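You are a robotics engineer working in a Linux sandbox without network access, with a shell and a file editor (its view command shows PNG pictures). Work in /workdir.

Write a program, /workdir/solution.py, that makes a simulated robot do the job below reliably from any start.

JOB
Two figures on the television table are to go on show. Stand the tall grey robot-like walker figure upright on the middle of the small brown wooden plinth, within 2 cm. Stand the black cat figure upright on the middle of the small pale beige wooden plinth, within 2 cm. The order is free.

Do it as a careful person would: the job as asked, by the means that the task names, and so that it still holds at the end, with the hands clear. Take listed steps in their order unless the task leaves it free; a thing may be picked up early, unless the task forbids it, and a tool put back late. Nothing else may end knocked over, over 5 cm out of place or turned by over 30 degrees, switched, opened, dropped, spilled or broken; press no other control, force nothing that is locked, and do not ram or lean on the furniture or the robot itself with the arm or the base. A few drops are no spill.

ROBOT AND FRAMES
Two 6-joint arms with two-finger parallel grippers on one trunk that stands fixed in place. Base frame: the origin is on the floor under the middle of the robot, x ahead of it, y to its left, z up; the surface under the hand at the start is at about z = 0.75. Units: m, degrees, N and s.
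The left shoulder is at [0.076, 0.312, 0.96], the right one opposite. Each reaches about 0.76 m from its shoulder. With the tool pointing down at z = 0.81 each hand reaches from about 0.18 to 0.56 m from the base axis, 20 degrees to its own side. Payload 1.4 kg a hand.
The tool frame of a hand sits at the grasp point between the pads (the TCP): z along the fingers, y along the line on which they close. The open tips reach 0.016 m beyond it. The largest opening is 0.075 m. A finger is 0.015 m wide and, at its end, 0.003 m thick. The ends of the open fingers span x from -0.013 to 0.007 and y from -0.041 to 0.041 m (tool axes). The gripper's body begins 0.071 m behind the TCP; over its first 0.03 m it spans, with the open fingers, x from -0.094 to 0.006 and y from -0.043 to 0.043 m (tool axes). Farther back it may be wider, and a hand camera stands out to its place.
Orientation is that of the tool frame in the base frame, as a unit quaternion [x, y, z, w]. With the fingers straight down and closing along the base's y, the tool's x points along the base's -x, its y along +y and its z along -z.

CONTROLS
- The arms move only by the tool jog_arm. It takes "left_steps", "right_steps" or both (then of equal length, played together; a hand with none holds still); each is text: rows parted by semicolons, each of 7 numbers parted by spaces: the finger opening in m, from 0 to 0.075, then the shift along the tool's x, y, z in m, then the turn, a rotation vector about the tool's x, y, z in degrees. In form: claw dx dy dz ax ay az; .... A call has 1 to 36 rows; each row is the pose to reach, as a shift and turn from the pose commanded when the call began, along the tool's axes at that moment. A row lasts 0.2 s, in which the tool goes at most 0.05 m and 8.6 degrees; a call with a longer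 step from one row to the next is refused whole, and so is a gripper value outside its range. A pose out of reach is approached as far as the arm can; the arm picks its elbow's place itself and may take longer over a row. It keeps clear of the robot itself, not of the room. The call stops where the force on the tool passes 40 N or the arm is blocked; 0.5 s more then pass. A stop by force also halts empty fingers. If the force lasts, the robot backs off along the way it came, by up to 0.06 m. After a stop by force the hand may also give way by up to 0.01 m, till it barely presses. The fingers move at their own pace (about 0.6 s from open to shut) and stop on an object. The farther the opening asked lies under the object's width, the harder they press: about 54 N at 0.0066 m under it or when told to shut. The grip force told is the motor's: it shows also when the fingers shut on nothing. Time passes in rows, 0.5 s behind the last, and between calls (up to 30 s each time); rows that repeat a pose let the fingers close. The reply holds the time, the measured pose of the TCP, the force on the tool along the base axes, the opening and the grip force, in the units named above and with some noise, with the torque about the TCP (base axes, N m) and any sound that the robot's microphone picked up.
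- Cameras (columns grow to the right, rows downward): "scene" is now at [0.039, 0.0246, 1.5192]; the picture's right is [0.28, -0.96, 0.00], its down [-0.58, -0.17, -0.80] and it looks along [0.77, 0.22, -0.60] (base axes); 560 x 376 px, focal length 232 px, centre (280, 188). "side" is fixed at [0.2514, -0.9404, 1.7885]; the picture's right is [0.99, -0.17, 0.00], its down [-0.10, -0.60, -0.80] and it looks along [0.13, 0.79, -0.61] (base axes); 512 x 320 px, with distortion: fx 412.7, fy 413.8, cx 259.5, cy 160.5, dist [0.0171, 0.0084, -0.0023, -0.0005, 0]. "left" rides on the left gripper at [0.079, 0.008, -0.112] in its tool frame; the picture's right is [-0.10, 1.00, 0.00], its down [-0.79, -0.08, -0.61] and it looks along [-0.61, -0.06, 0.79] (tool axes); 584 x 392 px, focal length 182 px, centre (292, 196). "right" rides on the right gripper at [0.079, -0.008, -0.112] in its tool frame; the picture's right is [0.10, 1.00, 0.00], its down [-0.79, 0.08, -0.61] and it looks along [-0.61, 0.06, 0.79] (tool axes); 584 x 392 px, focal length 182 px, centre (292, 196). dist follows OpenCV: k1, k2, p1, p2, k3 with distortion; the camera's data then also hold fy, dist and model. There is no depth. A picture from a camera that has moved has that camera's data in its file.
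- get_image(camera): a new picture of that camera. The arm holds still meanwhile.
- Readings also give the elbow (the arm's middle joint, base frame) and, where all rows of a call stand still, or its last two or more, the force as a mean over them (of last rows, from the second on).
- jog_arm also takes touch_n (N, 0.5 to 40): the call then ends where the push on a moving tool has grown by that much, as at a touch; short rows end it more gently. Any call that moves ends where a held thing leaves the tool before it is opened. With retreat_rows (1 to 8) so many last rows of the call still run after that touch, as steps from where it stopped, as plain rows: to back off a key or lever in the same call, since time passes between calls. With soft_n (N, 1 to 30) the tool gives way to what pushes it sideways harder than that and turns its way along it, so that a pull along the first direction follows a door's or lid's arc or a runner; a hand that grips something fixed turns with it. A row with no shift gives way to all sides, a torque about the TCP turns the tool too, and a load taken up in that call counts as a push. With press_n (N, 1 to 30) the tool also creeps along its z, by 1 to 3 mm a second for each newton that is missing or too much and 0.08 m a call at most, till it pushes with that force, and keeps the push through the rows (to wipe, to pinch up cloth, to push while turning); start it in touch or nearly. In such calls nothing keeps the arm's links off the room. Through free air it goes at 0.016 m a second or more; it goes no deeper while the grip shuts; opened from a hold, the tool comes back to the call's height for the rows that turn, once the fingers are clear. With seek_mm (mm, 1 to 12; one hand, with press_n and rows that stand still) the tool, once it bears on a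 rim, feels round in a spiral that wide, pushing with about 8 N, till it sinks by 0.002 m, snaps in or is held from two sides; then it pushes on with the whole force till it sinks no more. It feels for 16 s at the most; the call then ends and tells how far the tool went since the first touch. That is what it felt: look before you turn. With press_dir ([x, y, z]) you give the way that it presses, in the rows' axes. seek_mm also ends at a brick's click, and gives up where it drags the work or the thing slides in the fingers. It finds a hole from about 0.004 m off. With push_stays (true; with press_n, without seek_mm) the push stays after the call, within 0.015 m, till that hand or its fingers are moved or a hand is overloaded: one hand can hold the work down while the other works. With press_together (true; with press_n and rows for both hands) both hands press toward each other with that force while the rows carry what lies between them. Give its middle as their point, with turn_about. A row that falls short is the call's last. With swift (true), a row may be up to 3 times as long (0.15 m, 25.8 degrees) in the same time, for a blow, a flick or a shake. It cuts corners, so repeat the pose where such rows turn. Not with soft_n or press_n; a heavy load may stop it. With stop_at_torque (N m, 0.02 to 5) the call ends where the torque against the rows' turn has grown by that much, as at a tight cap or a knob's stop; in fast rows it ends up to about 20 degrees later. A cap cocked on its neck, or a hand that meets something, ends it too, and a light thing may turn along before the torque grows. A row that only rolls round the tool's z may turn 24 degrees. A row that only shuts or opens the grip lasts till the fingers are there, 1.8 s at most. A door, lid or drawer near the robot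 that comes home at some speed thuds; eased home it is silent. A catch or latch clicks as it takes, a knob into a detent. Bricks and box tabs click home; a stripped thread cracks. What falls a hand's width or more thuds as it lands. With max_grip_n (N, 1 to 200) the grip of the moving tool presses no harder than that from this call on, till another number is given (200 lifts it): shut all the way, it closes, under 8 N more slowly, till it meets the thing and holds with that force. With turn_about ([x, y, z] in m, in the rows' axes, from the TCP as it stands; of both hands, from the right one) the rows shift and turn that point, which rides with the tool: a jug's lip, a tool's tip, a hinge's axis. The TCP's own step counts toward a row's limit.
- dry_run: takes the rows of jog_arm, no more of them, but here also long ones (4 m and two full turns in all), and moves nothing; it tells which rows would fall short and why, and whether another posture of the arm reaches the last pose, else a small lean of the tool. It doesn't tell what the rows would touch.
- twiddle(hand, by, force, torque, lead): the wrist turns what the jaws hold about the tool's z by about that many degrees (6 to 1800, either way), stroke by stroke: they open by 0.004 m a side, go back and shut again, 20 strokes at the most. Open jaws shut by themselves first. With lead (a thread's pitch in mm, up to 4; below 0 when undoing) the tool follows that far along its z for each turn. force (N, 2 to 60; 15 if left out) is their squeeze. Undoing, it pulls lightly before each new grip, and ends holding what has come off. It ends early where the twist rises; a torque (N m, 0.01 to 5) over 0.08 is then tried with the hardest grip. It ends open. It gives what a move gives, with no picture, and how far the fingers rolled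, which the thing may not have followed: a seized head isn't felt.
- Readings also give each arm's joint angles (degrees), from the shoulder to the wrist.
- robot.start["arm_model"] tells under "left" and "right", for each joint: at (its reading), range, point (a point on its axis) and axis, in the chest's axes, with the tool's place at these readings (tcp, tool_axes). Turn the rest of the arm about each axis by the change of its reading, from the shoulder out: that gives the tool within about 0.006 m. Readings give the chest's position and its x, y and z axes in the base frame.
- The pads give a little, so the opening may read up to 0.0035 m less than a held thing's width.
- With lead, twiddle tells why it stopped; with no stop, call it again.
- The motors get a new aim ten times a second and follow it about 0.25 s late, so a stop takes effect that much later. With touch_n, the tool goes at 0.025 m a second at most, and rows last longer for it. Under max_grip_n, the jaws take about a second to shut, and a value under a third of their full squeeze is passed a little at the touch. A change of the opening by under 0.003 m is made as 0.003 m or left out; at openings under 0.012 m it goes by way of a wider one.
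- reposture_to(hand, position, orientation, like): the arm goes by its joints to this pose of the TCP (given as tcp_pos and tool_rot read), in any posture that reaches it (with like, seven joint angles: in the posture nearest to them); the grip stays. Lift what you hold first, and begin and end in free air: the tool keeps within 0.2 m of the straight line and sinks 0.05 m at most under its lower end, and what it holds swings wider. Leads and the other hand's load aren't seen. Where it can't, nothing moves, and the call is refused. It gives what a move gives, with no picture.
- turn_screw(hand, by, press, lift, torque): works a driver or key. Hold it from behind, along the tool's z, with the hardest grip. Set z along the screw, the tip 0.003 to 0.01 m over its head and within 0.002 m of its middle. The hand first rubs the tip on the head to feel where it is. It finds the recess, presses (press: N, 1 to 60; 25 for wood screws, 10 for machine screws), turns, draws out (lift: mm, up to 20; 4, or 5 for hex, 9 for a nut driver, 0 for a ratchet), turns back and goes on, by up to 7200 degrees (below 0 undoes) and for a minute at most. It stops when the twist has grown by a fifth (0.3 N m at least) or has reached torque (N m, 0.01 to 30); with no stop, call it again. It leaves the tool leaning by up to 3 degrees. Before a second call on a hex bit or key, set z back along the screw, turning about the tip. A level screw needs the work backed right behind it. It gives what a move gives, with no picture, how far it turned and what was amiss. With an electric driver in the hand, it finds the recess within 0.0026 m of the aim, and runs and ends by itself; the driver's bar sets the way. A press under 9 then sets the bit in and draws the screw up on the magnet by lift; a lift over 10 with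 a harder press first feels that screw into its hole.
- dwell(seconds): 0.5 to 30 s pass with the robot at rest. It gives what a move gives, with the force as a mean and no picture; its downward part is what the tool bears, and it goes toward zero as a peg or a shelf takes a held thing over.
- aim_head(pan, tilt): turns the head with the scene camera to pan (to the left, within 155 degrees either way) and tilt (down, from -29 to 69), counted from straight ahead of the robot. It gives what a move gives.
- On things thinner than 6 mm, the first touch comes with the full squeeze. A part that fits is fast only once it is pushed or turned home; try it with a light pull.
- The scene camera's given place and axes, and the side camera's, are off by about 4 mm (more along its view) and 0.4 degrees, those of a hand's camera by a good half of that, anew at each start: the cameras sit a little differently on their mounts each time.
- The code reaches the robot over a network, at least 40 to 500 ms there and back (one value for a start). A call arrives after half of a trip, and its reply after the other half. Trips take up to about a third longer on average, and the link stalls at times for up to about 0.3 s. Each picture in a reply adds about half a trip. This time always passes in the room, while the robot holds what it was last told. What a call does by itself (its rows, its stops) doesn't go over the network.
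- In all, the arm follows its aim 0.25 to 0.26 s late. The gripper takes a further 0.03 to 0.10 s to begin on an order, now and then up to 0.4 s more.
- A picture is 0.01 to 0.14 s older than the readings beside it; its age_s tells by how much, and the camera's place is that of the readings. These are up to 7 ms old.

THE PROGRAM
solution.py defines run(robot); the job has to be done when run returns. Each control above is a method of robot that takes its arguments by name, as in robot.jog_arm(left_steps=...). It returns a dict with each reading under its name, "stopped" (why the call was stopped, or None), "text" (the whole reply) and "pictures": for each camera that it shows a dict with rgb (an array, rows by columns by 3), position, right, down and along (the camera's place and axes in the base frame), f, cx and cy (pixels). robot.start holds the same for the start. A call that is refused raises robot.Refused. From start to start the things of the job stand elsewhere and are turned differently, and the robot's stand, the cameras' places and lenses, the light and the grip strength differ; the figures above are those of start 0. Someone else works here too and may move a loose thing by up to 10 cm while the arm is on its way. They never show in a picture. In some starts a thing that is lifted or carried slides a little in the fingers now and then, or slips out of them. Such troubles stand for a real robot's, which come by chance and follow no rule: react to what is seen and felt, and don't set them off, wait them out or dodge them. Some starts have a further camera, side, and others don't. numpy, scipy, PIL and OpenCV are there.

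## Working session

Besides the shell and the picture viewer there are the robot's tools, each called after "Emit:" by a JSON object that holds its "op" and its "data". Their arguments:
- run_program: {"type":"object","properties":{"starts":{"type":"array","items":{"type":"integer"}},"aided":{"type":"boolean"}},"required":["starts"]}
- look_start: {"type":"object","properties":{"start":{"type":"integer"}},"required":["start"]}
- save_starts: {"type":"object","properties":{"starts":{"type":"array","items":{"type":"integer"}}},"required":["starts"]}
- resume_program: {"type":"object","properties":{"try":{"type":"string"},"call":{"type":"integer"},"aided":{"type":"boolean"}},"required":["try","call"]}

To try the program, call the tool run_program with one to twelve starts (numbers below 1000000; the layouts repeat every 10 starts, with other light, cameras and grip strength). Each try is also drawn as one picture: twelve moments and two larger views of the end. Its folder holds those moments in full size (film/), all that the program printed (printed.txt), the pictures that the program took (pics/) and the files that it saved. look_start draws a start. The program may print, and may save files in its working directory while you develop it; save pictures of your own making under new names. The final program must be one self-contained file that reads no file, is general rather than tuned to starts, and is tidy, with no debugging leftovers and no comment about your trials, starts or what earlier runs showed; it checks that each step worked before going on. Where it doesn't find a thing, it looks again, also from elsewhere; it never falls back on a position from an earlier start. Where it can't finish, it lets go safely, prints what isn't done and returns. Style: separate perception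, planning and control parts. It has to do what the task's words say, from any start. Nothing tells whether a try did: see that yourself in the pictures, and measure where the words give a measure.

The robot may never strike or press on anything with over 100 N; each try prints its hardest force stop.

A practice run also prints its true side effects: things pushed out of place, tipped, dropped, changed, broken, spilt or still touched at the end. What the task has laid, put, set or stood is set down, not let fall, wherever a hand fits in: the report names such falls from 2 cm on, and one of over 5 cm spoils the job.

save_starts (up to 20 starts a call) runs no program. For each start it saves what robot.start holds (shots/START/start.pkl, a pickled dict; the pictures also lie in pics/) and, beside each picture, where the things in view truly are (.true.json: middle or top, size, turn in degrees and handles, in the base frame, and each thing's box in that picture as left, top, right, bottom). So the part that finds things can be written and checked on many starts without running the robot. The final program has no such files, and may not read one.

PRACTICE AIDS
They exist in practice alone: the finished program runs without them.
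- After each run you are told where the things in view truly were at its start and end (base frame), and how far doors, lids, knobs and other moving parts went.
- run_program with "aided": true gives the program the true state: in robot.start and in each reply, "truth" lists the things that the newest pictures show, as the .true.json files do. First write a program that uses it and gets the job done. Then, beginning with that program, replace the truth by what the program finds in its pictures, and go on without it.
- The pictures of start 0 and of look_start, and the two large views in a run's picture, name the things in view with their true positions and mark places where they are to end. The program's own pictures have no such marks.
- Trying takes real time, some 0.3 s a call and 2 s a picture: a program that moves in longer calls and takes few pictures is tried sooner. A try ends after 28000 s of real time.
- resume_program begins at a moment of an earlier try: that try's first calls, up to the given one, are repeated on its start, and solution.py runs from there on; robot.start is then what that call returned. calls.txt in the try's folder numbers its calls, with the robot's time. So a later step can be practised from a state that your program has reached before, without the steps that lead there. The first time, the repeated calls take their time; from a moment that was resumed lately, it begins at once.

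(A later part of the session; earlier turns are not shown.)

Emit:
{"op": "run_program", "data": {"starts": [100,101,102,103,104,105,106,107,108,109], "aided": false}}

```text
start 100: the program ran to its end; ended at 135 s after 123 calls; force stops 0; side effects: none; picture: runs/021_start100/film.png
truly, at the start (base frame, m): walker figure middle [0.69, 0.145, 1.049], turned -100.0 degrees; plinth middle [0.42, 0.3, 0.966], turned 0.0 degrees; cat figure middle [0.566, 0.108, 1.032], turned 70.0 degrees; plinth middle [0.453, 0.077, 0.966], turned -15.0 degrees; sticky note pad middle [0.325, -0.41, 0.753], turned -70.0 degrees; disc mailer middle [0.455, -0.49, 0.756], turned 2.0 degrees; sticky note pad middle [0.322, -0.52, 0.753], turned -115.0 degrees; remote control power key middle [0.514, -0.077, 0.976], slid to -0.0 (shut 0.0, open 0.003); remote control input key middle [0.551, -0.084, 0.976], slid to -0.0 (shut 0.0, open 0.003); remote control middle [0.585, -0.09, 0.963], turned 80.0 degrees; remote control louder key middle [0.585, -0.09, 0.976], slid to -0.0 (shut 0.0, open 0.003); tent card middle [0.525, 0.43, 0.978], turned -35.0 degrees; tent card middle [0.437, 0.69, 0.987], turned -35.0 degrees; remote control quieter key middle [0.619, -0.096, 0.976], slid to -0.0 (shut 0.0, open 0.003); audio mixer mic pan knob middle [0.408, -0.63, 0.791], turned to 135.0 degrees (shut 0.0, open 270.0); audio mixer mic bass knob middle [0.433, -0.63, 0.794], turned to 135.0 degrees (shut 0.0, open 270.0)
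truly, at the end (base frame, m): walker figure middle [0.422, 0.301, 1.071], turned -73.0 degrees; plinth middle [0.42, 0.3, 0.966], turned 0.0 degrees; cat figure middle [0.466, 0.085, 1.054], turned 42.0 degrees; plinth middle [0.453, 0.077, 0.966], turned -15.0 degrees; tent card middle [0.525, 0.43, 0.978], turned -35.0 degrees; tent card middle [0.437, 0.69, 0.987], turned -35.0 degrees; television middle [0.643, 0.68, 1.266], turned -70.0 degrees
truly, parts that move: remote control power key slides from 0 (shut) to 3 (open) mm: -0 at the start, -0 to -0 on the way, -0 at the end; remote control input key slides from 0 (shut) to 3 (open) mm: -0 at the start, -0 to -0 on the way, -0 at the end; remote control louder key slides from 0 (shut) to 3 (open) mm: -0 at the start, -0 to -0 on the way, -0 at the end; remote control quieter key slides from 0 (shut) to 3 (open) mm: -0 at the start, -0 to -0 on the way, -0 at the end; audio mixer mic pan knob turns from 0 (shut) to 270 (open) degrees: 135 at the start, 135 to 135 on the way, 135 at the end; audio mixer mic bass knob turns from 0 (shut) to 270 (open) degrees: 135 at the start, 135 to 135 on the way, 135 at the end; audio mixer mic level knob turns from 0 (shut) to 270 (open) degrees: 0 at the start, 0 to 0 on the way, 0 at the end; audio mixer mic treble knob turns from 0 (shut) to 270 (open) degrees: 135 at the start, 135 to 135 on the way, 135 at the end
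 | calls 123 cpu 30 wall 479

start 101: the program ran to its end; ended at 132 s after 110 calls; force stops 0; side effects: none; picture: runs/021_start101/film.png
truly, at the start (base frame, m): walker figure middle [0.69, -0.055, 1.049], turned -100.0 degrees; plinth middle [0.42, 0.1, 0.966], turned 0.0 degrees; cat figure middle [0.562, -0.116, 1.032], turned 118.0 degrees; plinth middle [0.395, -0.114, 0.966], turned 17.0 degrees; tent card middle [0.525, 0.23, 0.978], turned -35.0 degrees; tent card middle [0.437, 0.49, 0.987], turned -35.0 degrees; sticky note pad middle [0.325, -0.61, 0.753], turned -70.0 degrees; remote control power key middle [0.514, -0.277, 0.976], slid to -0.0 (shut 0.0, open 0.003); walker figure middle [0.398, 0.649, 1.059], turned -70.0 degrees; remote control input key middle [0.551, -0.284, 0.976], slid to -0.0 (shut 0.0, open 0.003); remote control louder key middle [0.585, -0.29, 0.976], slid to -0.0 (shut 0.0, open 0.003); sticky note pad middle [0.322, -0.72, 0.753], turned -115.0 degrees; remote control middle [0.585, -0.29, 0.963], turned 80.0 degrees; remote control quieter key middle [0.619, -0.296, 0.976], slid to -0.0 (shut 0.0, open 0.003); disc mailer middle [0.455, -0.69, 0.756], turned 2.0 degrees; television middle [0.643, 0.48, 1.266], turned -70.0 degrees
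truly, at the end (base frame, m): walker figure middle [0.423, 0.099, 1.071], turned -101.0 degrees; plinth middle [0.42, 0.1, 0.966], turned 0.0 degrees; cat figure middle [0.398, -0.112, 1.054], turned 127.0 degrees; plinth middle [0.395, -0.114, 0.966], turned 17.0 degrees; tent card middle [0.437, 0.49, 0.987], turned -35.0 degrees; walker figure middle [0.398, 0.649, 1.059], turned -70.0 degrees; television middle [0.643, 0.48, 1.266], turned -70.0 degrees; remote control power key middle [0.514, -0.277, 0.976], slid to -0.0 (shut 0.0, open 0.003); remote control input key middle [0.551, -0.284, 0.976], slid to -0.0 (shut 0.0, open 0.003); tent card middle [0.525, 0.23, 0.978], turned -35.0 degrees; remote control louder key middle [0.585, -0.29, 0.976], slid to -0.0 (shut 0.0, open 0.003); remote control middle [0.585, -0.29, 0.963], turned 80.0 degrees; remote control quieter key middle [0.619, -0.296, 0.976], slid to -0.0 (shut 0.0, open 0.003)
truly, parts that move: remote control power key slides from 0 (shut) to 3 (open) mm: -0 at the start, -0 to -0 on the way, -0 at the end; remote control input key slides from 0 (shut) to 3 (open) mm: -0 at the start, -0 to -0 on the way, -0 at the end; remote control louder key slides from 0 (shut) to 3 (open) mm: -0 at the start, -0 to -0 on the way, -0 at the end; remote control quieter key slides from 0 (shut) to 3 (open) mm: -0 at the start, -0 to -0 on the way, -0 at the end; television speaker volume knob turns from 0 (shut) to 270 (open) degrees: 135 at the start, 135 to 135 on the way, 135 at the end; television power key slides from 0 (shut) to 3 (open) mm: -0 at the start, -0 to -0 on the way, -0 at the end
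 | calls 110 cpu 27 wall 468

start 102: the program ran to its end; ended at 148 s after 116 calls; force stops 0; side effects: none; picture: runs/021_start102/film.png
truly, at the start (base frame, m): walker figure middle [0.69, 0.045, 1.049], turned -100.0 degrees; plinth middle [0.42, 0.2, 0.966], turned 0.0 degrees; cat figure middle [0.577, 0.001, 1.032], turned -127.0 degrees; plinth middle [0.466, 0.01, 0.966], turned -114.0 degrees; sticky note pad middle [0.325, -0.51, 0.753], turned -70.0 degrees; disc mailer middle [0.455, -0.59, 0.756], turned 2.0 degrees; tent card middle [0.437, 0.59, 0.987], turned -35.0 degrees; sticky note pad middle [0.322, -0.62, 0.753], turned -115.0 degrees; remote control power key middle [0.514, -0.177, 0.976], slid to -0.0 (shut 0.0, open 0.003); remote control input key middle [0.551, -0.184, 0.976], slid to -0.0 (shut 0.0, open 0.003); remote control middle [0.585, -0.19, 0.963], turned 80.0 degrees; remote control louder key middle [0.585, -0.19, 0.976], slid to -0.0 (shut 0.0, open 0.003); tent card middle [0.525, 0.33, 0.978], turned -35.0 degrees; remote control quieter key middle [0.619, -0.196, 0.976], slid to -0.0 (shut 0.0, open 0.003); walker figure middle [0.398, 0.749, 1.059], turned -70.0 degrees; audio mixer mic bass knob middle [0.433, -0.73, 0.794], turned to 135.0 degrees (shut 0.0, open 270.0)
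truly, at the end (base frame, m): walker figure middle [0.423, 0.198, 1.071], turned -82.0 degrees; plinth middle [0.42, 0.2, 0.966], turned 0.0 degrees; cat figure middle [0.461, 0.007, 1.054], turned -118.0 degrees; plinth middle [0.466, 0.01, 0.966], turned -114.0 degrees; tent card middle [0.437, 0.59, 0.987], turned -35.0 degrees; tent card middle [0.525, 0.33, 0.978], turned -35.0 degrees; walker figure middle [0.398, 0.749, 1.059], turned -70.0 degrees; television middle [0.643, 0.58, 1.266], turned -70.0 degrees; remote control power key middle [0.514, -0.177, 0.976], slid to -0.0 (shut 0.0, open 0.003)
truly, parts that move: remote control power key slides from 0 (shut) to 3 (open) mm: -0 at the start, -0 to -0 on the way, -0 at the end; remote control input key slides from 0 (shut) to 3 (open) mm: -0 at the start, -0 to -0 on the way, -0 at the end; remote control louder key slides from 0 (shut) to 3 (open) mm: -0 at the start, -0 to -0 on the way, -0 at the end; remote control quieter key slides from 0 (shut) to 3 (open) mm: -0 at the start, -0 to -0 on the way, -0 at the end; audio mixer mic bass knob turns from 0 (shut) to 270 (open) degrees: 135 at the start, 135 to 135 on the way, 135 at the end; audio mixer mic treble knob turns from 0 (shut) to 270 (open) degrees: 135 at the start, 135 to 135 on the way, 135 at the end; audio mixer mic gain knob turns from 0 (shut) to 270 (open) degrees: 0 at the start, 0 to 0 on the way, 0 at the end; television speaker volume knob turns from 0 (shut) to 270 (open) degrees: 135 at the start, 135 to 135 on the way, 135 at the end
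 | calls 116 cpu 28 wall 483

start 103: the program ran to its end; ended at 204 s after 144 calls; force stops 0; side effects: figure tall tipped; figure tall was dropped, not set down; picture: runs/021_start103/film.png
truly, at the start (base frame, m): walker figure middle [0.69, 0.095, 1.049], turned -100.0 degrees; plinth middle [0.42, 0.25, 0.966], turned 0.0 degrees; cat figure middle [0.536, 0.022, 1.032], turned -82.0 degrees; plinth middle [0.419, 0.063, 0.966], turned 84.0 degrees; sticky note pad middle [0.325, -0.46, 0.753], turned -70.0 degrees; remote control power key middle [0.514, -0.127, 0.976], slid to -0.0 (shut 0.0, open 0.003); remote control input key middle [0.551, -0.134, 0.976], slid to -0.0 (shut 0.0, open 0.003); remote control middle [0.585, -0.14, 0.963], turned 80.0 degrees; remote control louder key middle [0.585, -0.14, 0.976], slid to -0.0 (shut 0.0, open 0.003); tent card middle [0.437, 0.64, 0.987], turned -35.0 degrees; disc mailer middle [0.455, -0.54, 0.756], turned 2.0 degrees; remote control quieter key middle [0.619, -0.146, 0.976], slid to -0.0 (shut 0.0, open 0.003); tent card middle [0.525, 0.38, 0.978], turned -35.0 degrees; sticky note pad middle [0.322, -0.57, 0.753], turned -115.0 degrees; walker figure middle [0.398, 0.799, 1.059], turned -70.0 degrees; television speaker volume knob middle [0.692, -0.131, 1.09], turned to 135.0 degrees (shut 0.0, open 270.0)
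truly, at the end (base frame, m): walker figure middle [0.703, 0.184, 0.982], turned -12.0 degrees; plinth middle [0.42, 0.25, 0.966], turned 0.0 degrees; cat figure middle [0.421, 0.062, 1.054], turned -63.0 degrees; plinth middle [0.419, 0.063, 0.966], turned 84.0 degrees; tent card middle [0.437, 0.64, 0.987], turned -35.0 degrees; tent card middle [0.525, 0.38, 0.978], turned -35.0 degrees; television middle [0.643, 0.63, 1.266], turned -70.0 degrees; walker figure middle [0.398, 0.799, 1.059], turned -70.0 degrees
truly, parts that move: remote control power key slides from 0 (shut) to 3 (open) mm: -0 at the start, -0 to -0 on the way, -0 at the end; remote control input key slides from 0 (shut) to 3 (open) mm: -0 at the start, -0 to -0 on the way, -0 at the end; remote control louder key slides from 0 (shut) to 3 (open) mm: -0 at the start, -0 to -0 on the way, -0 at the end; remote control quieter key slides from 0 (shut) to 3 (open) mm: -0 at the start, -0 to -0 on the way, -0 at the end; television speaker volume knob turns from 0 (shut) to 270 (open) degrees: 135 at the start, 135 to 135 on the way, 135 at the end; television power key slides from 0 (shut) to 3 (open) mm: -0 at the start, -0 to -0 on the way, -0 at the end
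#30 t44   ! slid
Setback: the cat has slid in the fingers.
#119 t162   ! stopped stopped in row 4 (left hand): the held thing left the tool; the commanded pose is now the measured one
Setback: the fingers don't hold the walker.
Not done: the walker isn't seen on the middle of the brown plinth. | calls 144 cpu 52 wall 701

start 104: the program ran to its end; ended at 176 s after 135 calls; force stops 0; side effects: none; picture: runs/021_start104/film.png
truly, at the start (base frame, m): walker figure middle [0.69, 0.045, 1.049], turned -100.0 degrees; plinth middle [0.42, 0.2, 0.966], turned 0.0 degrees; cat figure middle [0.488, -0.085, 1.032], turned 147.0 degrees; plinth middle [0.433, 0.015, 0.966], turned -1.0 degrees; sticky note pad middle [0.325, -0.51, 0.753], turned -70.0 degrees; disc mailer middle [0.455, -0.59, 0.756], turned 2.0 degrees; tent card middle [0.437, 0.59, 0.987], turned -35.0 degrees; sticky note pad middle [0.322, -0.62, 0.753], turned -115.0 degrees; remote control power key middle [0.514, -0.177, 0.976], slid to -0.0 (shut 0.0, open 0.003); remote control input key middle [0.551, -0.184, 0.976], slid to -0.0 (shut 0.0, open 0.003); remote control middle [0.585, -0.19, 0.963], turned 80.0 degrees; remote control louder key middle [0.585, -0.19, 0.976], slid to -0.0 (shut 0.0, open 0.003); tent card middle [0.525, 0.33, 0.978], turned -35.0 degrees; walker figure middle [0.398, 0.749, 1.059], turned -70.0 degrees; remote control quieter key middle [0.619, -0.196, 0.976], slid to -0.0 (shut 0.0, open 0.003); audio mixer mic level knob middle [0.383, -0.73, 0.788], turned to 0.0 degrees (shut 0.0, open 270.0)
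truly, at the end (base frame, m): walker figure middle [0.422, 0.199, 1.071], turned -110.0 degrees; plinth middle [0.42, 0.2, 0.966], turned 0.0 degrees; cat figure middle [0.43, 0.021, 1.054], turned 160.0 degrees; plinth middle [0.433, 0.015, 0.966], turned -1.0 degrees; tent card middle [0.437, 0.59, 0.987], turned -35.0 degrees; tent card middle [0.525, 0.33, 0.978], turned -35.0 degrees; walker figure middle [0.398, 0.749, 1.059], turned -70.0 degrees; television middle [0.643, 0.58, 1.266], turned -70.0 degrees; remote control power key middle [0.514, -0.177, 0.976], slid to -0.0 (shut 0.0, open 0.003)
truly, parts that move: remote control power key slides from 0 (shut) to 3 (open) mm: -0 at the start, -0 to -0 on the way, -0 at the end; remote control input key slides from 0 (shut) to 3 (open) mm: -0 at the start, -0 to -0 on the way, -0 at the end; remote control louder key slides from 0 (shut) to 3 (open) mm: -0 at the start, -0 to -0 on the way, -0 at the end; remote control quieter key slides from 0 (shut) to 3 (open) mm: -0 at the start, -0 to -0 on the way, -0 at the end; audio mixer mic level knob turns from 0 (shut) to 270 (open) degrees: 0 at the start, 0 to 0 on the way, 0 at the end; audio mixer mic pan knob turns from 0 (shut) to 270 (open) degrees: 135 at the start, 135 to 135 on the way, 135 at the end; audio mixer mic bass knob turns from 0 (shut) to 270 (open) degrees: 135 at the start, 135 to 135 on the way, 135 at the end; television power key slides from 0 (shut) to 3 (open) mm: -0 at the start, -0 to -0 on the way, -0 at the end
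#28 t47   ! stopped stopped in row 4 (left hand): the held thing left the tool; the commanded pose is now the measured one
Setback: the fingers don't hold the walker. | calls 135 cpu 37 wall 558

start 105: the program ran to its end; ended at 120 s after 114 calls; force stops 0; side effects: none; picture: runs/021_start105/film.png
truly, at the start (base frame, m): walker figure middle [0.69, 0.045, 1.049], turned -100.0 degrees; plinth middle [0.42, 0.2, 0.966], turned 0.0 degrees; cat figure middle [0.555, 0.007, 1.032], turned 178.0 degrees; plinth middle [0.459, 0.008, 0.966], turned 64.0 degrees; sticky note pad middle [0.325, -0.51, 0.753], turned -70.0 degrees; disc mailer middle [0.455, -0.59, 0.756], turned 2.0 degrees; tent card middle [0.437, 0.59, 0.987], turned -35.0 degrees; sticky note pad middle [0.322, -0.62, 0.753], turned -115.0 degrees; remote control power key middle [0.514, -0.177, 0.976], slid to -0.0 (shut 0.0, open 0.003); remote control input key middle [0.551, -0.184, 0.976], slid to -0.0 (shut 0.0, open 0.003); remote control middle [0.585, -0.19, 0.963], turned 80.0 degrees; remote control louder key middle [0.585, -0.19, 0.976], slid to -0.0 (shut 0.0, open 0.003); walker figure middle [0.398, 0.749, 1.059], turned -70.0 degrees; tent card middle [0.525, 0.33, 0.978], turned -35.0 degrees; remote control quieter key middle [0.619, -0.196, 0.976], slid to -0.0 (shut 0.0, open 0.003); audio mixer mic pan knob middle [0.408, -0.73, 0.791], turned to 135.0 degrees (shut 0.0, open 270.0)
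truly, at the end (base frame, m): walker figure middle [0.424, 0.202, 1.071], turned -82.0 degrees; plinth middle [0.42, 0.2, 0.966], turned 0.0 degrees; cat figure middle [0.461, 0.011, 1.054], turned -176.0 degrees; plinth middle [0.459, 0.008, 0.966], turned 64.0 degrees; tent card middle [0.437, 0.59, 0.987], turned -35.0 degrees; tent card middle [0.525, 0.33, 0.978], turned -35.0 degrees; walker figure middle [0.398, 0.749, 1.059], turned -70.0 degrees; television middle [0.643, 0.58, 1.266], turned -70.0 degrees; remote control power key middle [0.514, -0.177, 0.976], slid to -0.0 (shut 0.0, open 0.003)
truly, parts that move: remote control power key slides from 0 (shut) to 3 (open) mm: -0 at the start, -0 to -0 on the way, -0 at the end; remote control input key slides from 0 (shut) to 3 (open) mm: -0 at the start, -0 to -0 on the way, -0 at the end; remote control louder key slides from 0 (shut) to 3 (open) mm: -0 at the start, -0 to -0 on the way, -0 at the end; remote control quieter key slides from 0 (shut) to 3 (open) mm: -0 at the start, -0 to -0 on the way, -0 at the end; audio mixer mic pan knob turns from 0 (shut) to 270 (open) degrees: 135 at the start, 135 to 135 on the way, 135 at the end; audio mixer mic bass knob turns from 0 (shut) to 270 (open) degrees: 135 at the start, 135 to 135 on the way, 135 at the end; audio mixer mic treble knob turns from 0 (shut) to 270 (open) degrees: 135 at the start, 135 to 135 on the way, 135 at the end; television speaker volume knob turns from 0 (shut) to 270 (open) degrees: 135 at the start, 135 to 135 on the way, 135 at the end
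 | calls 114 cpu 28 wall 474

start 106: the program ran to its end; ended at 130 s after 117 calls; force stops 0; side effects: none; picture: runs/021_start106/film.png
truly, at the start (base frame, m): walker figure middle [0.702, 0.008, 1.049], turned -2.0 degrees; plinth middle [0.42, 0.2, 0.966], turned 0.0 degrees; cat figure middle [0.559, -0.078, 1.032], turned 159.0 degrees; plinth middle [0.446, 0.023, 0.966], turned 34.0 degrees; sticky note pad middle [0.325, -0.51, 0.753], turned -70.0 degrees; disc mailer middle [0.455, -0.59, 0.756], turned 2.0 degrees; tent card middle [0.437, 0.59, 0.987], turned -35.0 degrees; sticky note pad middle [0.322, -0.62, 0.753], turned -115.0 degrees; remote control power key middle [0.514, -0.177, 0.976], slid to -0.0 (shut 0.0, open 0.003); remote control input key middle [0.551, -0.184, 0.976], slid to -0.0 (shut 0.0, open 0.003); remote control middle [0.585, -0.19, 0.963], turned 80.0 degrees; remote control louder key middle [0.585, -0.19, 0.976], slid to -0.0 (shut 0.0, open 0.003); tent card middle [0.525, 0.33, 0.978], turned -35.0 degrees; walker figure middle [0.398, 0.749, 1.059], turned -70.0 degrees; audio mixer mic level knob middle [0.383, -0.73, 0.788], turned to 0.0 degrees (shut 0.0, open 270.0); audio mixer mic pan knob middle [0.408, -0.73, 0.791], turned to 135.0 degrees (shut 0.0, open 270.0)
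truly, at the end (base frame, m): walker figure middle [0.42, 0.198, 1.071], turned 17.0 degrees; plinth middle [0.42, 0.2, 0.966], turned 0.0 degrees; cat figure middle [0.445, 0.027, 1.054], turned 174.0 degrees; plinth middle [0.446, 0.023, 0.966], turned 34.0 degrees; tent card middle [0.437, 0.59, 0.987], turned -35.0 degrees; tent card middle [0.525, 0.33, 0.978], turned -35.0 degrees; walker figure middle [0.398, 0.749, 1.059], turned -70.0 degrees; television middle [0.643, 0.58, 1.266], turned -70.0 degrees
truly, parts that move: remote control power key slides from 0 (shut) to 3 (open) mm: -0 at the start, -0 to -0 on the way, -0 at the end; remote control input key slides from 0 (shut) to 3 (open) mm: -0 at the start, -0 to -0 on the way, -0 at the end; remote control louder key slides from 0 (shut) to 3 (open) mm: -0 at the start, -0 to -0 on the way, -0 at the end; audio mixer mic level knob turns from 0 (shut) to 270 (open) degrees: 0 at the start, 0 to 0 on the way, 0 at the end; audio mixer mic pan knob turns from 0 (shut) to 270 (open) degrees: 135 at the start, 135 to 135 on the way, 135 at the end; audio mixer mic bass knob turns from 0 (shut) to 270 (open) degrees: 135 at the start, 135 to 135 on the way, 135 at the end; remote control quieter key slides from 0 (shut) to 3 (open) mm: -0 at the start, -0 to -0 on the way, -0 at the end; television speaker volume knob turns from 0 (shut) to 270 (open) degrees: 135 at the start, 135 to 135 on the way, 135 at the end
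 | calls 117 cpu 23 wall 413

start 107: the program ran to its end; ended at 158 s after 109 calls; force stops 0; side effects: none; picture: runs/021_start107/film.png
truly, at the start (base frame, m): walker figure middle [0.69, -0.055, 1.049], turned -100.0 degrees; plinth middle [0.42, 0.1, 0.966], turned 0.0 degrees; cat figure middle [0.531, -0.09, 1.032], turned 1.0 degrees; plinth middle [0.428, -0.124, 0.966], turned 17.0 degrees; tent card middle [0.437, 0.49, 0.987], turned -35.0 degrees; tent card middle [0.525, 0.23, 0.978], turned -35.0 degrees; sticky note pad middle [0.325, -0.61, 0.753], turned -70.0 degrees; remote control power key middle [0.514, -0.277, 0.976], slid to -0.0 (shut 0.0, open 0.003); walker figure middle [0.398, 0.649, 1.059], turned -70.0 degrees; remote control input key middle [0.551, -0.284, 0.976], slid to -0.0 (shut 0.0, open 0.003); sticky note pad middle [0.322, -0.72, 0.753], turned -115.0 degrees; remote control louder key middle [0.585, -0.29, 0.976], slid to -0.0 (shut 0.0, open 0.003); remote control middle [0.585, -0.29, 0.963], turned 80.0 degrees; disc mailer middle [0.455, -0.69, 0.756], turned 2.0 degrees; remote control quieter key middle [0.619, -0.296, 0.976], slid to -0.0 (shut 0.0, open 0.003); television middle [0.643, 0.48, 1.266], turned -70.0 degrees
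truly, at the end (base frame, m): walker figure middle [0.425, 0.101, 1.071], turned -102.0 degrees; plinth middle [0.42, 0.1, 0.966], turned 0.0 degrees; cat figure middle [0.431, -0.118, 1.054], turned 1.0 degrees; plinth middle [0.428, -0.124, 0.966], turned 17.0 degrees; tent card middle [0.437, 0.49, 0.987], turned -35.0 degrees; walker figure middle [0.398, 0.649, 1.059], turned -70.0 degrees; television middle [0.643, 0.48, 1.266], turned -70.0 degrees; remote control power key middle [0.514, -0.277, 0.976], slid to -0.0 (shut 0.0, open 0.003); remote control input key middle [0.551, -0.284, 0.976], slid to -0.0 (shut 0.0, open 0.003); tent card middle [0.525, 0.23, 0.978], turned -35.0 degrees; remote control louder key middle [0.585, -0.29, 0.976], slid to -0.0 (shut 0.0, open 0.003); remote control middle [0.585, -0.29, 0.963], turned 80.0 degrees
truly, parts that move: remote control power key slides from 0 (shut) to 3 (open) mm: -0 at the start, -0 to -0 on the way, -0 at the end; remote control input key slides from 0 (shut) to 3 (open) mm: -0 at the start, -0 to -0 on the way, -0 at the end; remote control louder key slides from 0 (shut) to 3 (open) mm: -0 at the start, -0 to -0 on the way, -0 at the end; remote control quieter key slides from 0 (shut) to 3 (open) mm: -0 at the start, -0 to -0 on the way, -0 at the end; television speaker volume knob turns from 0 (shut) to 270 (open) degrees: 135 at the start, 135 to 135 on the way, 135 at the end
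 | calls 109 cpu 21 wall 473

start 108: the program ran to its end; ended at 182 s after 165 calls; force stops 0; side effects: none; picture: runs/021_start108/film.png
truly, at the start (base frame, m): walker figure middle [0.69, -0.055, 1.049], turned -100.0 degrees; plinth middle [0.42, 0.1, 0.966], turned 0.0 degrees; cat figure middle [0.562, -0.104, 1.032], turned 144.0 degrees; plinth middle [0.413, -0.113, 0.966], turned -20.0 degrees; tent card middle [0.437, 0.49, 0.987], turned -35.0 degrees; tent card middle [0.525, 0.23, 0.978], turned -35.0 degrees; sticky note pad middle [0.325, -0.61, 0.753], turned -70.0 degrees; remote control power key middle [0.514, -0.277, 0.976], slid to -0.0 (shut 0.0, open 0.003); walker figure middle [0.398, 0.649, 1.059], turned -70.0 degrees; remote control input key middle [0.551, -0.284, 0.976], slid to -0.0 (shut 0.0, open 0.003); sticky note pad middle [0.322, -0.72, 0.753], turned -115.0 degrees; remote control louder key middle [0.585, -0.29, 0.976], slid to -0.0 (shut 0.0, open 0.003); remote control middle [0.585, -0.29, 0.963], turned 80.0 degrees; disc mailer middle [0.455, -0.69, 0.756], turned 2.0 degrees; remote control quieter key middle [0.619, -0.296, 0.976], slid to -0.0 (shut 0.0, open 0.003); television middle [0.643, 0.48, 1.266], turned -70.0 degrees
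truly, at the end (base frame, m): walker figure middle [0.423, 0.1, 1.071], turned -101.0 degrees; plinth middle [0.42, 0.1, 0.966], turned 0.0 degrees; cat figure middle [0.412, -0.111, 1.054], turned 135.0 degrees; plinth middle [0.413, -0.113, 0.966], turned -20.0 degrees; tent card middle [0.437, 0.49, 0.987], turned -35.0 degrees; walker figure middle [0.398, 0.649, 1.059], turned -70.0 degrees; television middle [0.643, 0.48, 1.266], turned -70.0 degrees; remote control power key middle [0.514, -0.277, 0.976], slid to -0.0 (shut 0.0, open 0.003); remote control input key middle [0.551, -0.284, 0.976], slid to -0.0 (shut 0.0, open 0.003); tent card middle [0.525, 0.23, 0.978], turned -35.0 degrees; remote control louder key middle [0.585, -0.29, 0.976], slid to -0.0 (shut 0.0, open 0.003); remote control middle [0.585, -0.29, 0.963], turned 80.0 degrees
truly, parts that move: remote control power key slides from 0 (shut) to 3 (open) mm: -0 at the start, -0 to -0 on the way, -0 at the end; remote control input key slides from 0 (shut) to 3 (open) mm: -0 at the start, -0 to -0 on the way, -0 at the end; remote control louder key slides from 0 (shut) to 3 (open) mm: -0 at the start, -0 to -0 on the way, -0 at the end; remote control quieter key slides from 0 (shut) to 3 (open) mm: -0 at the start, -0 to -0 on the way, -0 at the end; television speaker volume knob turns from 0 (shut) to 270 (open) degrees: 135 at the start, 135 to 135 on the way, 135 at the end; television power key slides from 0 (shut) to 3 (open) mm: -0 at the start, -0 to -0 on the way, -0 at the end
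#27 t37   ! slid
Setback: the cat has slid in the fingers. | calls 165 cpu 41 wall 659

start 109: the program ran to its end; ended at 152 s after 118 calls; force stops 0; side effects: none; picture: runs/021_start109/film.png
truly, at the start (base frame, m): walker figure middle [0.69, 0.045, 1.049], turned -100.0 degrees; plinth middle [0.42, 0.2, 0.966], turned 0.0 degrees; cat figure middle [0.611, -0.089, 1.032], turned -3.0 degrees; plinth middle [0.428, 0.015, 0.966], turned -39.0 degrees; sticky note pad middle [0.325, -0.51, 0.753], turned -70.0 degrees; disc mailer middle [0.455, -0.59, 0.756], turned 2.0 degrees; tent card middle [0.437, 0.59, 0.987], turned -35.0 degrees; sticky note pad middle [0.322, -0.62, 0.753], turned -115.0 degrees; remote control power key middle [0.514, -0.177, 0.976], slid to -0.0 (shut 0.0, open 0.003); remote control input key middle [0.551, -0.184, 0.976], slid to -0.0 (shut 0.0, open 0.003); remote control middle [0.585, -0.19, 0.963], turned 80.0 degrees; remote control louder key middle [0.585, -0.19, 0.976], slid to -0.0 (shut 0.0, open 0.003); tent card middle [0.525, 0.33, 0.978], turned -35.0 degrees; walker figure middle [0.398, 0.749, 1.059], turned -70.0 degrees; remote control quieter key middle [0.619, -0.196, 0.976], slid to -0.0 (shut 0.0, open 0.003); audio mixer mic level knob middle [0.383, -0.73, 0.788], turned to 0.0 degrees (shut 0.0, open 270.0)
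truly, at the end (base frame, m): walker figure middle [0.42, 0.2, 1.071], turned -94.0 degrees; plinth middle [0.42, 0.2, 0.966], turned 0.0 degrees; cat figure middle [0.429, 0.017, 1.054], turned 18.0 degrees; plinth middle [0.428, 0.015, 0.966], turned -39.0 degrees; tent card middle [0.437, 0.59, 0.987], turned -35.0 degrees; tent card middle [0.525, 0.33, 0.978], turned -35.0 degrees; walker figure middle [0.398, 0.749, 1.059], turned -70.0 degrees; television middle [0.643, 0.58, 1.266], turned -70.0 degrees; remote control power key middle [0.514, -0.177, 0.976], slid to -0.0 (shut 0.0, open 0.003)
truly, parts that move: remote control power key slides from 0 (shut) to 3 (open) mm: -0 at the start, -0 to -0 on the way, -0 at the end; remote control input key slides from 0 (shut) to 3 (open) mm: -0 at the start, -0 to -0 on the way, -0 at the end; remote control louder key slides from 0 (shut) to 3 (open) mm: -0 at the start, -0 to -0 on the way, -0 at the end; remote control quieter key slides from 0 (shut) to 3 (open) mm: -0 at the start, -0 to -0 on the way, -0 at the end; audio mixer mic level knob turns from 0 (shut) to 270 (open) degrees: 0 at the start, 0 to 0 on the way, 0 at the end; audio mixer mic pan knob turns from 0 (shut) to 270 (open) degrees: 135 at the start, 135 to 135 on the way, 135 at the end; audio mixer mic bass knob turns from 0 (shut) to 270 (open) degrees: 135 at the start, 135 to 135 on the way, 135 at the end; television speaker volume knob turns from 0 (shut) to 270 (open) degrees: 135 at the start, 135 to 135 on the way, 135 at the end
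 | calls 118 cpu 28 wall 570
```

```bash
cd /workdir; grep -v "search\|fit left" runs/021_start103/trace.txt | sed -n '/PLAN walker/,$p' | cut -c1-170 | grep -v "fit scene\|leaning" | head -32; echo; grep -v "search [lt]\|fit left\|fit right" runs/021_start100/trace.txt | sed -n '/PLAN cat/,/PLAN walker/p' | cut -c1-150 | grep -v "walker\|brown"
```

```text
#100 t137 PLAN walker left cost 0.4 pitch 12 az -18
#100 t137 Transfer.take
#104 t146   go (2 calls) left at [594 130 1124] off [2 1 1] 0.3deg J3 90 lag [-2 0 16 -13 3 2] F [0 0 2]
#106 t146    hand walker score 1.76 d [-6 -2 17] lean 6.6 
#108 t150   go (2 calls) left at [637 110 1139] off [0 -1 -1] 0.2deg J3 81 lag [0 9 -9 2 -6 2] F [-5 2 -2]
#110 t150    hand walker score 2.22 d [-1 -6 -3] lean 1.1 
#111 t153   go (1 calls) left at [691 88 1135] off [0 1 -1] 0.3deg J3 42 lag [1 14 -24 14 1 -3] F [-13 5 -7]
#112 t153    hand walker score 2.09 d [0 1 0] lean 1.1 
#113 t156   set_fingers (1 calls) gap 0.0323 at [691 88 1139]
#114 t156    hand walker score 2.00 d [1 -0 -3] lean 1.2 
#114 t156 Transfer.lift
#116 t160   go (1 calls) left at [680 91 1151] off [4 -1 -14] 1.2deg J3 39 lag [2 -29 -11 -31 -2 -1] F [-5 2 -9]
#118 t160   look (2 calls) head in hand [4 0 -4] gap 32.3 foot [676 101 967] lean 1.2 
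#118 t160 Transfer.carry
#119 t162   ! stopped stopped in row 4 (left hand): the held thing left the tool; the commanded pose is now the measured one
Setback: the fingers don't hold the walker.
#119 t162 Transfer.abandon
#120 t163   go (1 calls) left at [620 121 1247] off [-2 -1 4] 0.8deg J3 55 lag [-1 11 -10 12 2 -0] F [-4 1 -3]
#121 t166   set_fingers (1 calls) gap 0.0750 at [619 121 1248]
#123 t168   go (2 calls) left at [544 144 1275] off [1 0 -3] 0.2deg J3 70 lag [2 -8 4 3 -4 0] F [2 1 2]
#125 t170   go (2 calls) left at [485 162 1308] off [0 0 1] 0.1deg J3 71 lag [1 -5 -1 4 3 -1] F [0 1 -3]
#127 t175   park (2 calls) left
#140 t196   park (2 calls) left
#144 t204   park (2 calls) right
#144 t204 PLAN None
Not done: the walker isn't seen on the middle of the brown plinth.

#9 t12 PLAN cat left cost 0.0 pitch 25 az -21
#9 t12 Transfer.take
#13 t25   go (2 calls) left at [478 140 1044] off [0 1 0] 0.7deg J3 117 lag [3 3 5 -4 1 3] F [4 -2 4]
#14 t25    search cat 1.78/0.34 [569 101] y-2 1.35/0.39 [569 104] y-41 0.82/0.50 [591 111] y-131 
#15 t25    hand cat score 1.17 d [-3 6 -13] lean 3.8 
#17 t30   go (2 calls) left at [524 124 1032] off [0 -0 1] 0.4deg J3 109 lag [-3 4 -4 -7 -4 -2] F [-4 1 -1]
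#18 t30    search cat 1.61/0.17 [569 102] y-3 0.99/0.23 [571 103] y-101 0.45/0.16 [569 103] y-159 
#19 t30    hand cat score 1.21 d [5 1 -0] lean 4.1 
#20 t34   go (1 calls) left at [582 106 1031] off [0 1 1] 0.4deg J3 93 lag [-2 5 -7 6 1 -3] F [-7 2 -1]
#21 t34    hand cat score 1.46 d [18 6 2] lean 5.6 
#23 t38   go (2 calls) left at [597 108 1034] off [1 0 1] 0.1deg J3 89 lag [-2 6 -4 5 8 -4] F [-7 1 -2]
#24 t38    hand cat score 1.52 d [1 7 0] lean 4.8 
#26 t41   go (2 calls) left at [598 115 1033] off [0 0 0] 0.4deg J3 90 lag [-5 -3 1 14 1 2] F [1 -2 0]
#27 t41    hand cat score 1.50 d [4 6 -1] lean 5.1 
#29 t45   go (2 calls) left at [601 121 1032] off [-0 -0 1] 0.5deg J3 89 lag [-0 8 -2 1 5 -3] F [-6 1 -0]
#30 t46   set_fingers (1 calls) gap 0.0449 at [601 122 1032]
#31 t46    hand cat score 1.41 d [2 1 2] lean 4.6 
#31 t46 Transfer.lift
#34 t52   go (2 calls) left at [586 128 1061] off [-1 1 -2] 0.5deg J3 88 lag [0 -15 -16 -26 0 -2] F [1 1 -4]
#36 t52    fit scene cat score 0.81 shown 0.32 at [562 119 984] d [13 14 0] lean 3.0 
#36 t52    fit scene cat score 0.74 shown 0.34 at [558 120 984] d [8 -2 0] lean 2.4 
#36 t52    fit scene cat score 1.31 shown 0.27 at [572 131 984] d [22 -6 0] lean 3.4 
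#36 t52    fit scene cat score 1.78 shown 0.28 at [577 129 984] d [11 24 0] lean 2.3 
#36 t52    fit scene cat score 1.82 shown 0.27 at [578 129 984] d [12 8 0] lean 1.6 
#36 t52    fit scene cat score 1.83 shown 0.26 at [577 129 984] d [12 -8 0] lean 1.8 
#36 t52    fit scene cat score 1.83 shown 0.26 at [578 129 984] d [-4 23 0] lean 1.7 
#36 t52    fit scene cat score 1.90 shown 0.24 at [580 130 984] d [-1 9 0] lean 1.7 
#36 t52    fit scene cat score 1.92 shown 0.24 at [579 131 984] d [-2 -7 0] lean 2.2 
#36 t52   look (2 calls) head in hand [-5 1 -6] gap 44.9 foot [579 131 984] lean 0.3 
#36 t52 Transfer.carry
#38 t56   go (2 calls) left at [539 108 1073] off [-0 1 1] 0.4deg J3 96 lag [2 -13 -3 -17 2 -1] F [4 -1 1]
#40 t56    fit scene cat score 1.76 shown 0.21 at [532 110 996] d [-1 -1 0] lean 0.9 
#40 t56   look (2 calls) head in hand [-5 1 -6] gap 44.9 foot [532 110 996] lean 0.4 
#41 t58   go (1 calls) left at [463 73 1073] off [-1 -1 1] 0.5deg J3 107 lag [2 -13 0 -21 7 1] F [-0 0 -4]
#43 t58    fit scene cat score 1.24 shown 0.14 at [446 73 996] d [-9 1 0] lean 3.0 
#43 t58    search beige plinth 3.17/0.35 [456 75] y-14 0.46/0.25 [431 186] y24 0.25/0.72 [353 87] y7 
#43 t58   look (2 calls) head in hand [-5 1 -6] gap 44.9 foot [446 73 996] lean 0.4 
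#43 t58 Transfer.set_down
#44 t61   go (1 calls) left at [472 75 1067] off [-1 1 1] 0.2deg J3 107 lag [-1 -2 0 -31 1 -5] F [-0 -2 1]
#46 t61    fit scene cat score 1.17 shown 0.13 at [458 70 990] d [3 -5 0] lean 3.0 
#46 t61    search beige plinth 2.55/0.41 [457 77] y-8 0.24/0.65 [352 106] y3 
#46 t61   look (2 calls) head in hand [-5 1 -6] gap 44.9 foot [458 70 990] lean 0.2 
#52 t67   lower (6 calls) [7 31] -> True at [473 75 1054]
#55 t69    fit scene cat score 1.08 shown 0.12 at [460 72 977] d [1 2 0] lean 2.6 
#55 t69   look (2 calls) head in hand [-5 1 -6] gap 44.9 foot [460 72 977] lean 0.5 
#55 t69 Transfer.let_go
#56 t71   set_fingers (1 calls) gap 0.0748 at [473 74 1054]
#58 t73   go (2 calls) left at [395 96 1084] off [-0 1 0] 0.2deg J3 117 lag [4 -5 6 4 8 3] F [1 0 1]
#60 t75   go (2 calls) left at [337 110 1112] off [-1 0 -2] 0.3deg J3 117 lag [3 -4 -5 5 5 3] F [1 1 -2]
#62 t80   park (2 calls) left
#64 t81    search cat 1.63/0.89 [466 78] y-34 1.14/0.91 [467 78] y-92 0.94/0.89 [471 75] y9 
```

View /workdir/runs/021_start103/film.png

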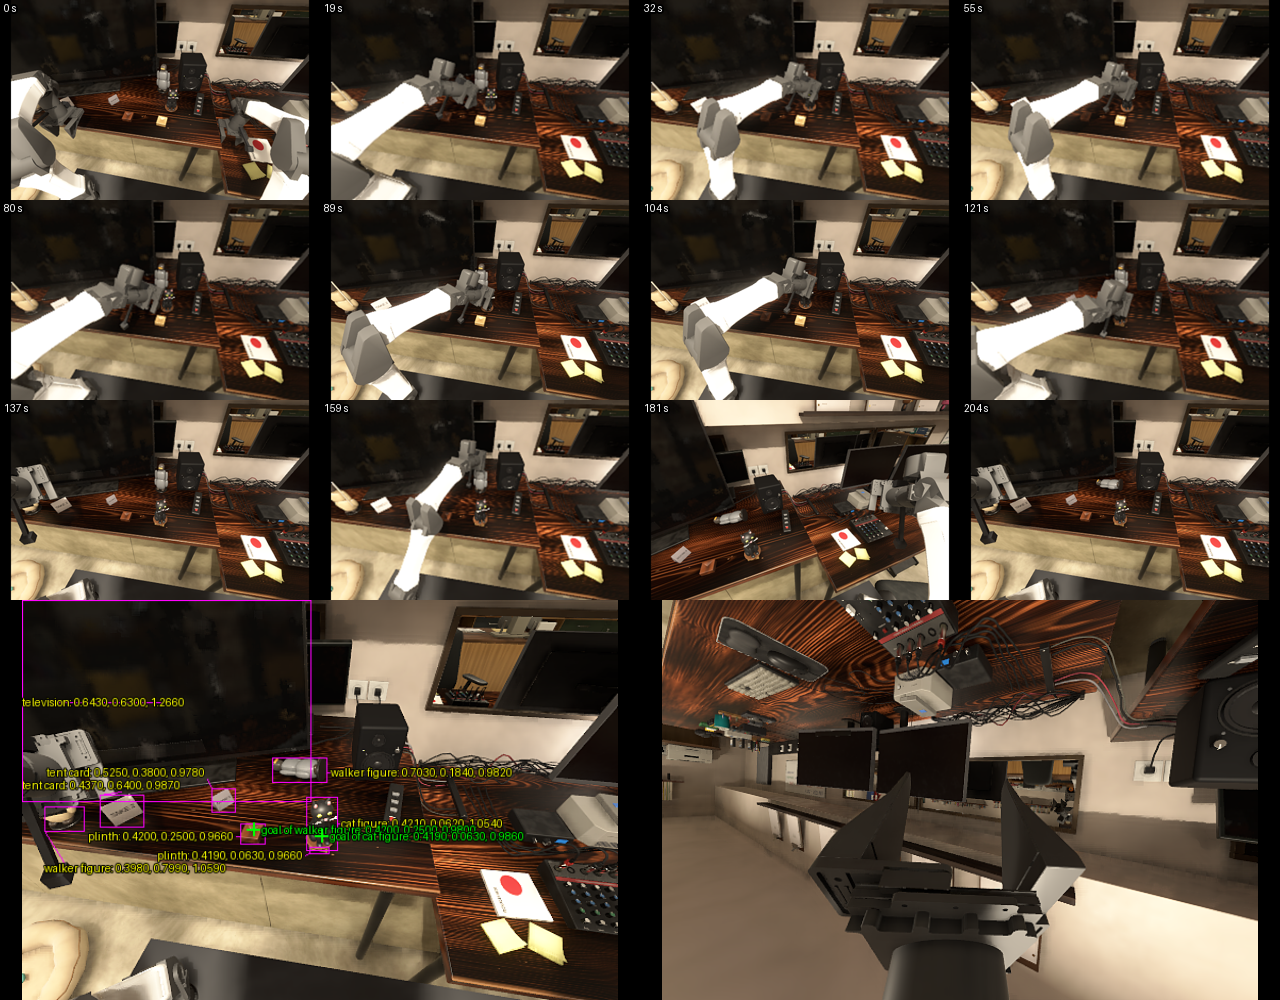

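```bash
cd /workdir; ls; wc -l src/*.py
```

```text
dev
pics
runs
shots
solution.py
src
start0
v
   88 src/a_head.py
  125 src/b_shapes.py
   89 src/c_robot.py
  351 src/d_perception.py
  228 src/e_planning.py
  169 src/f_control.py
  334 src/g_task.py
 1384 total
```

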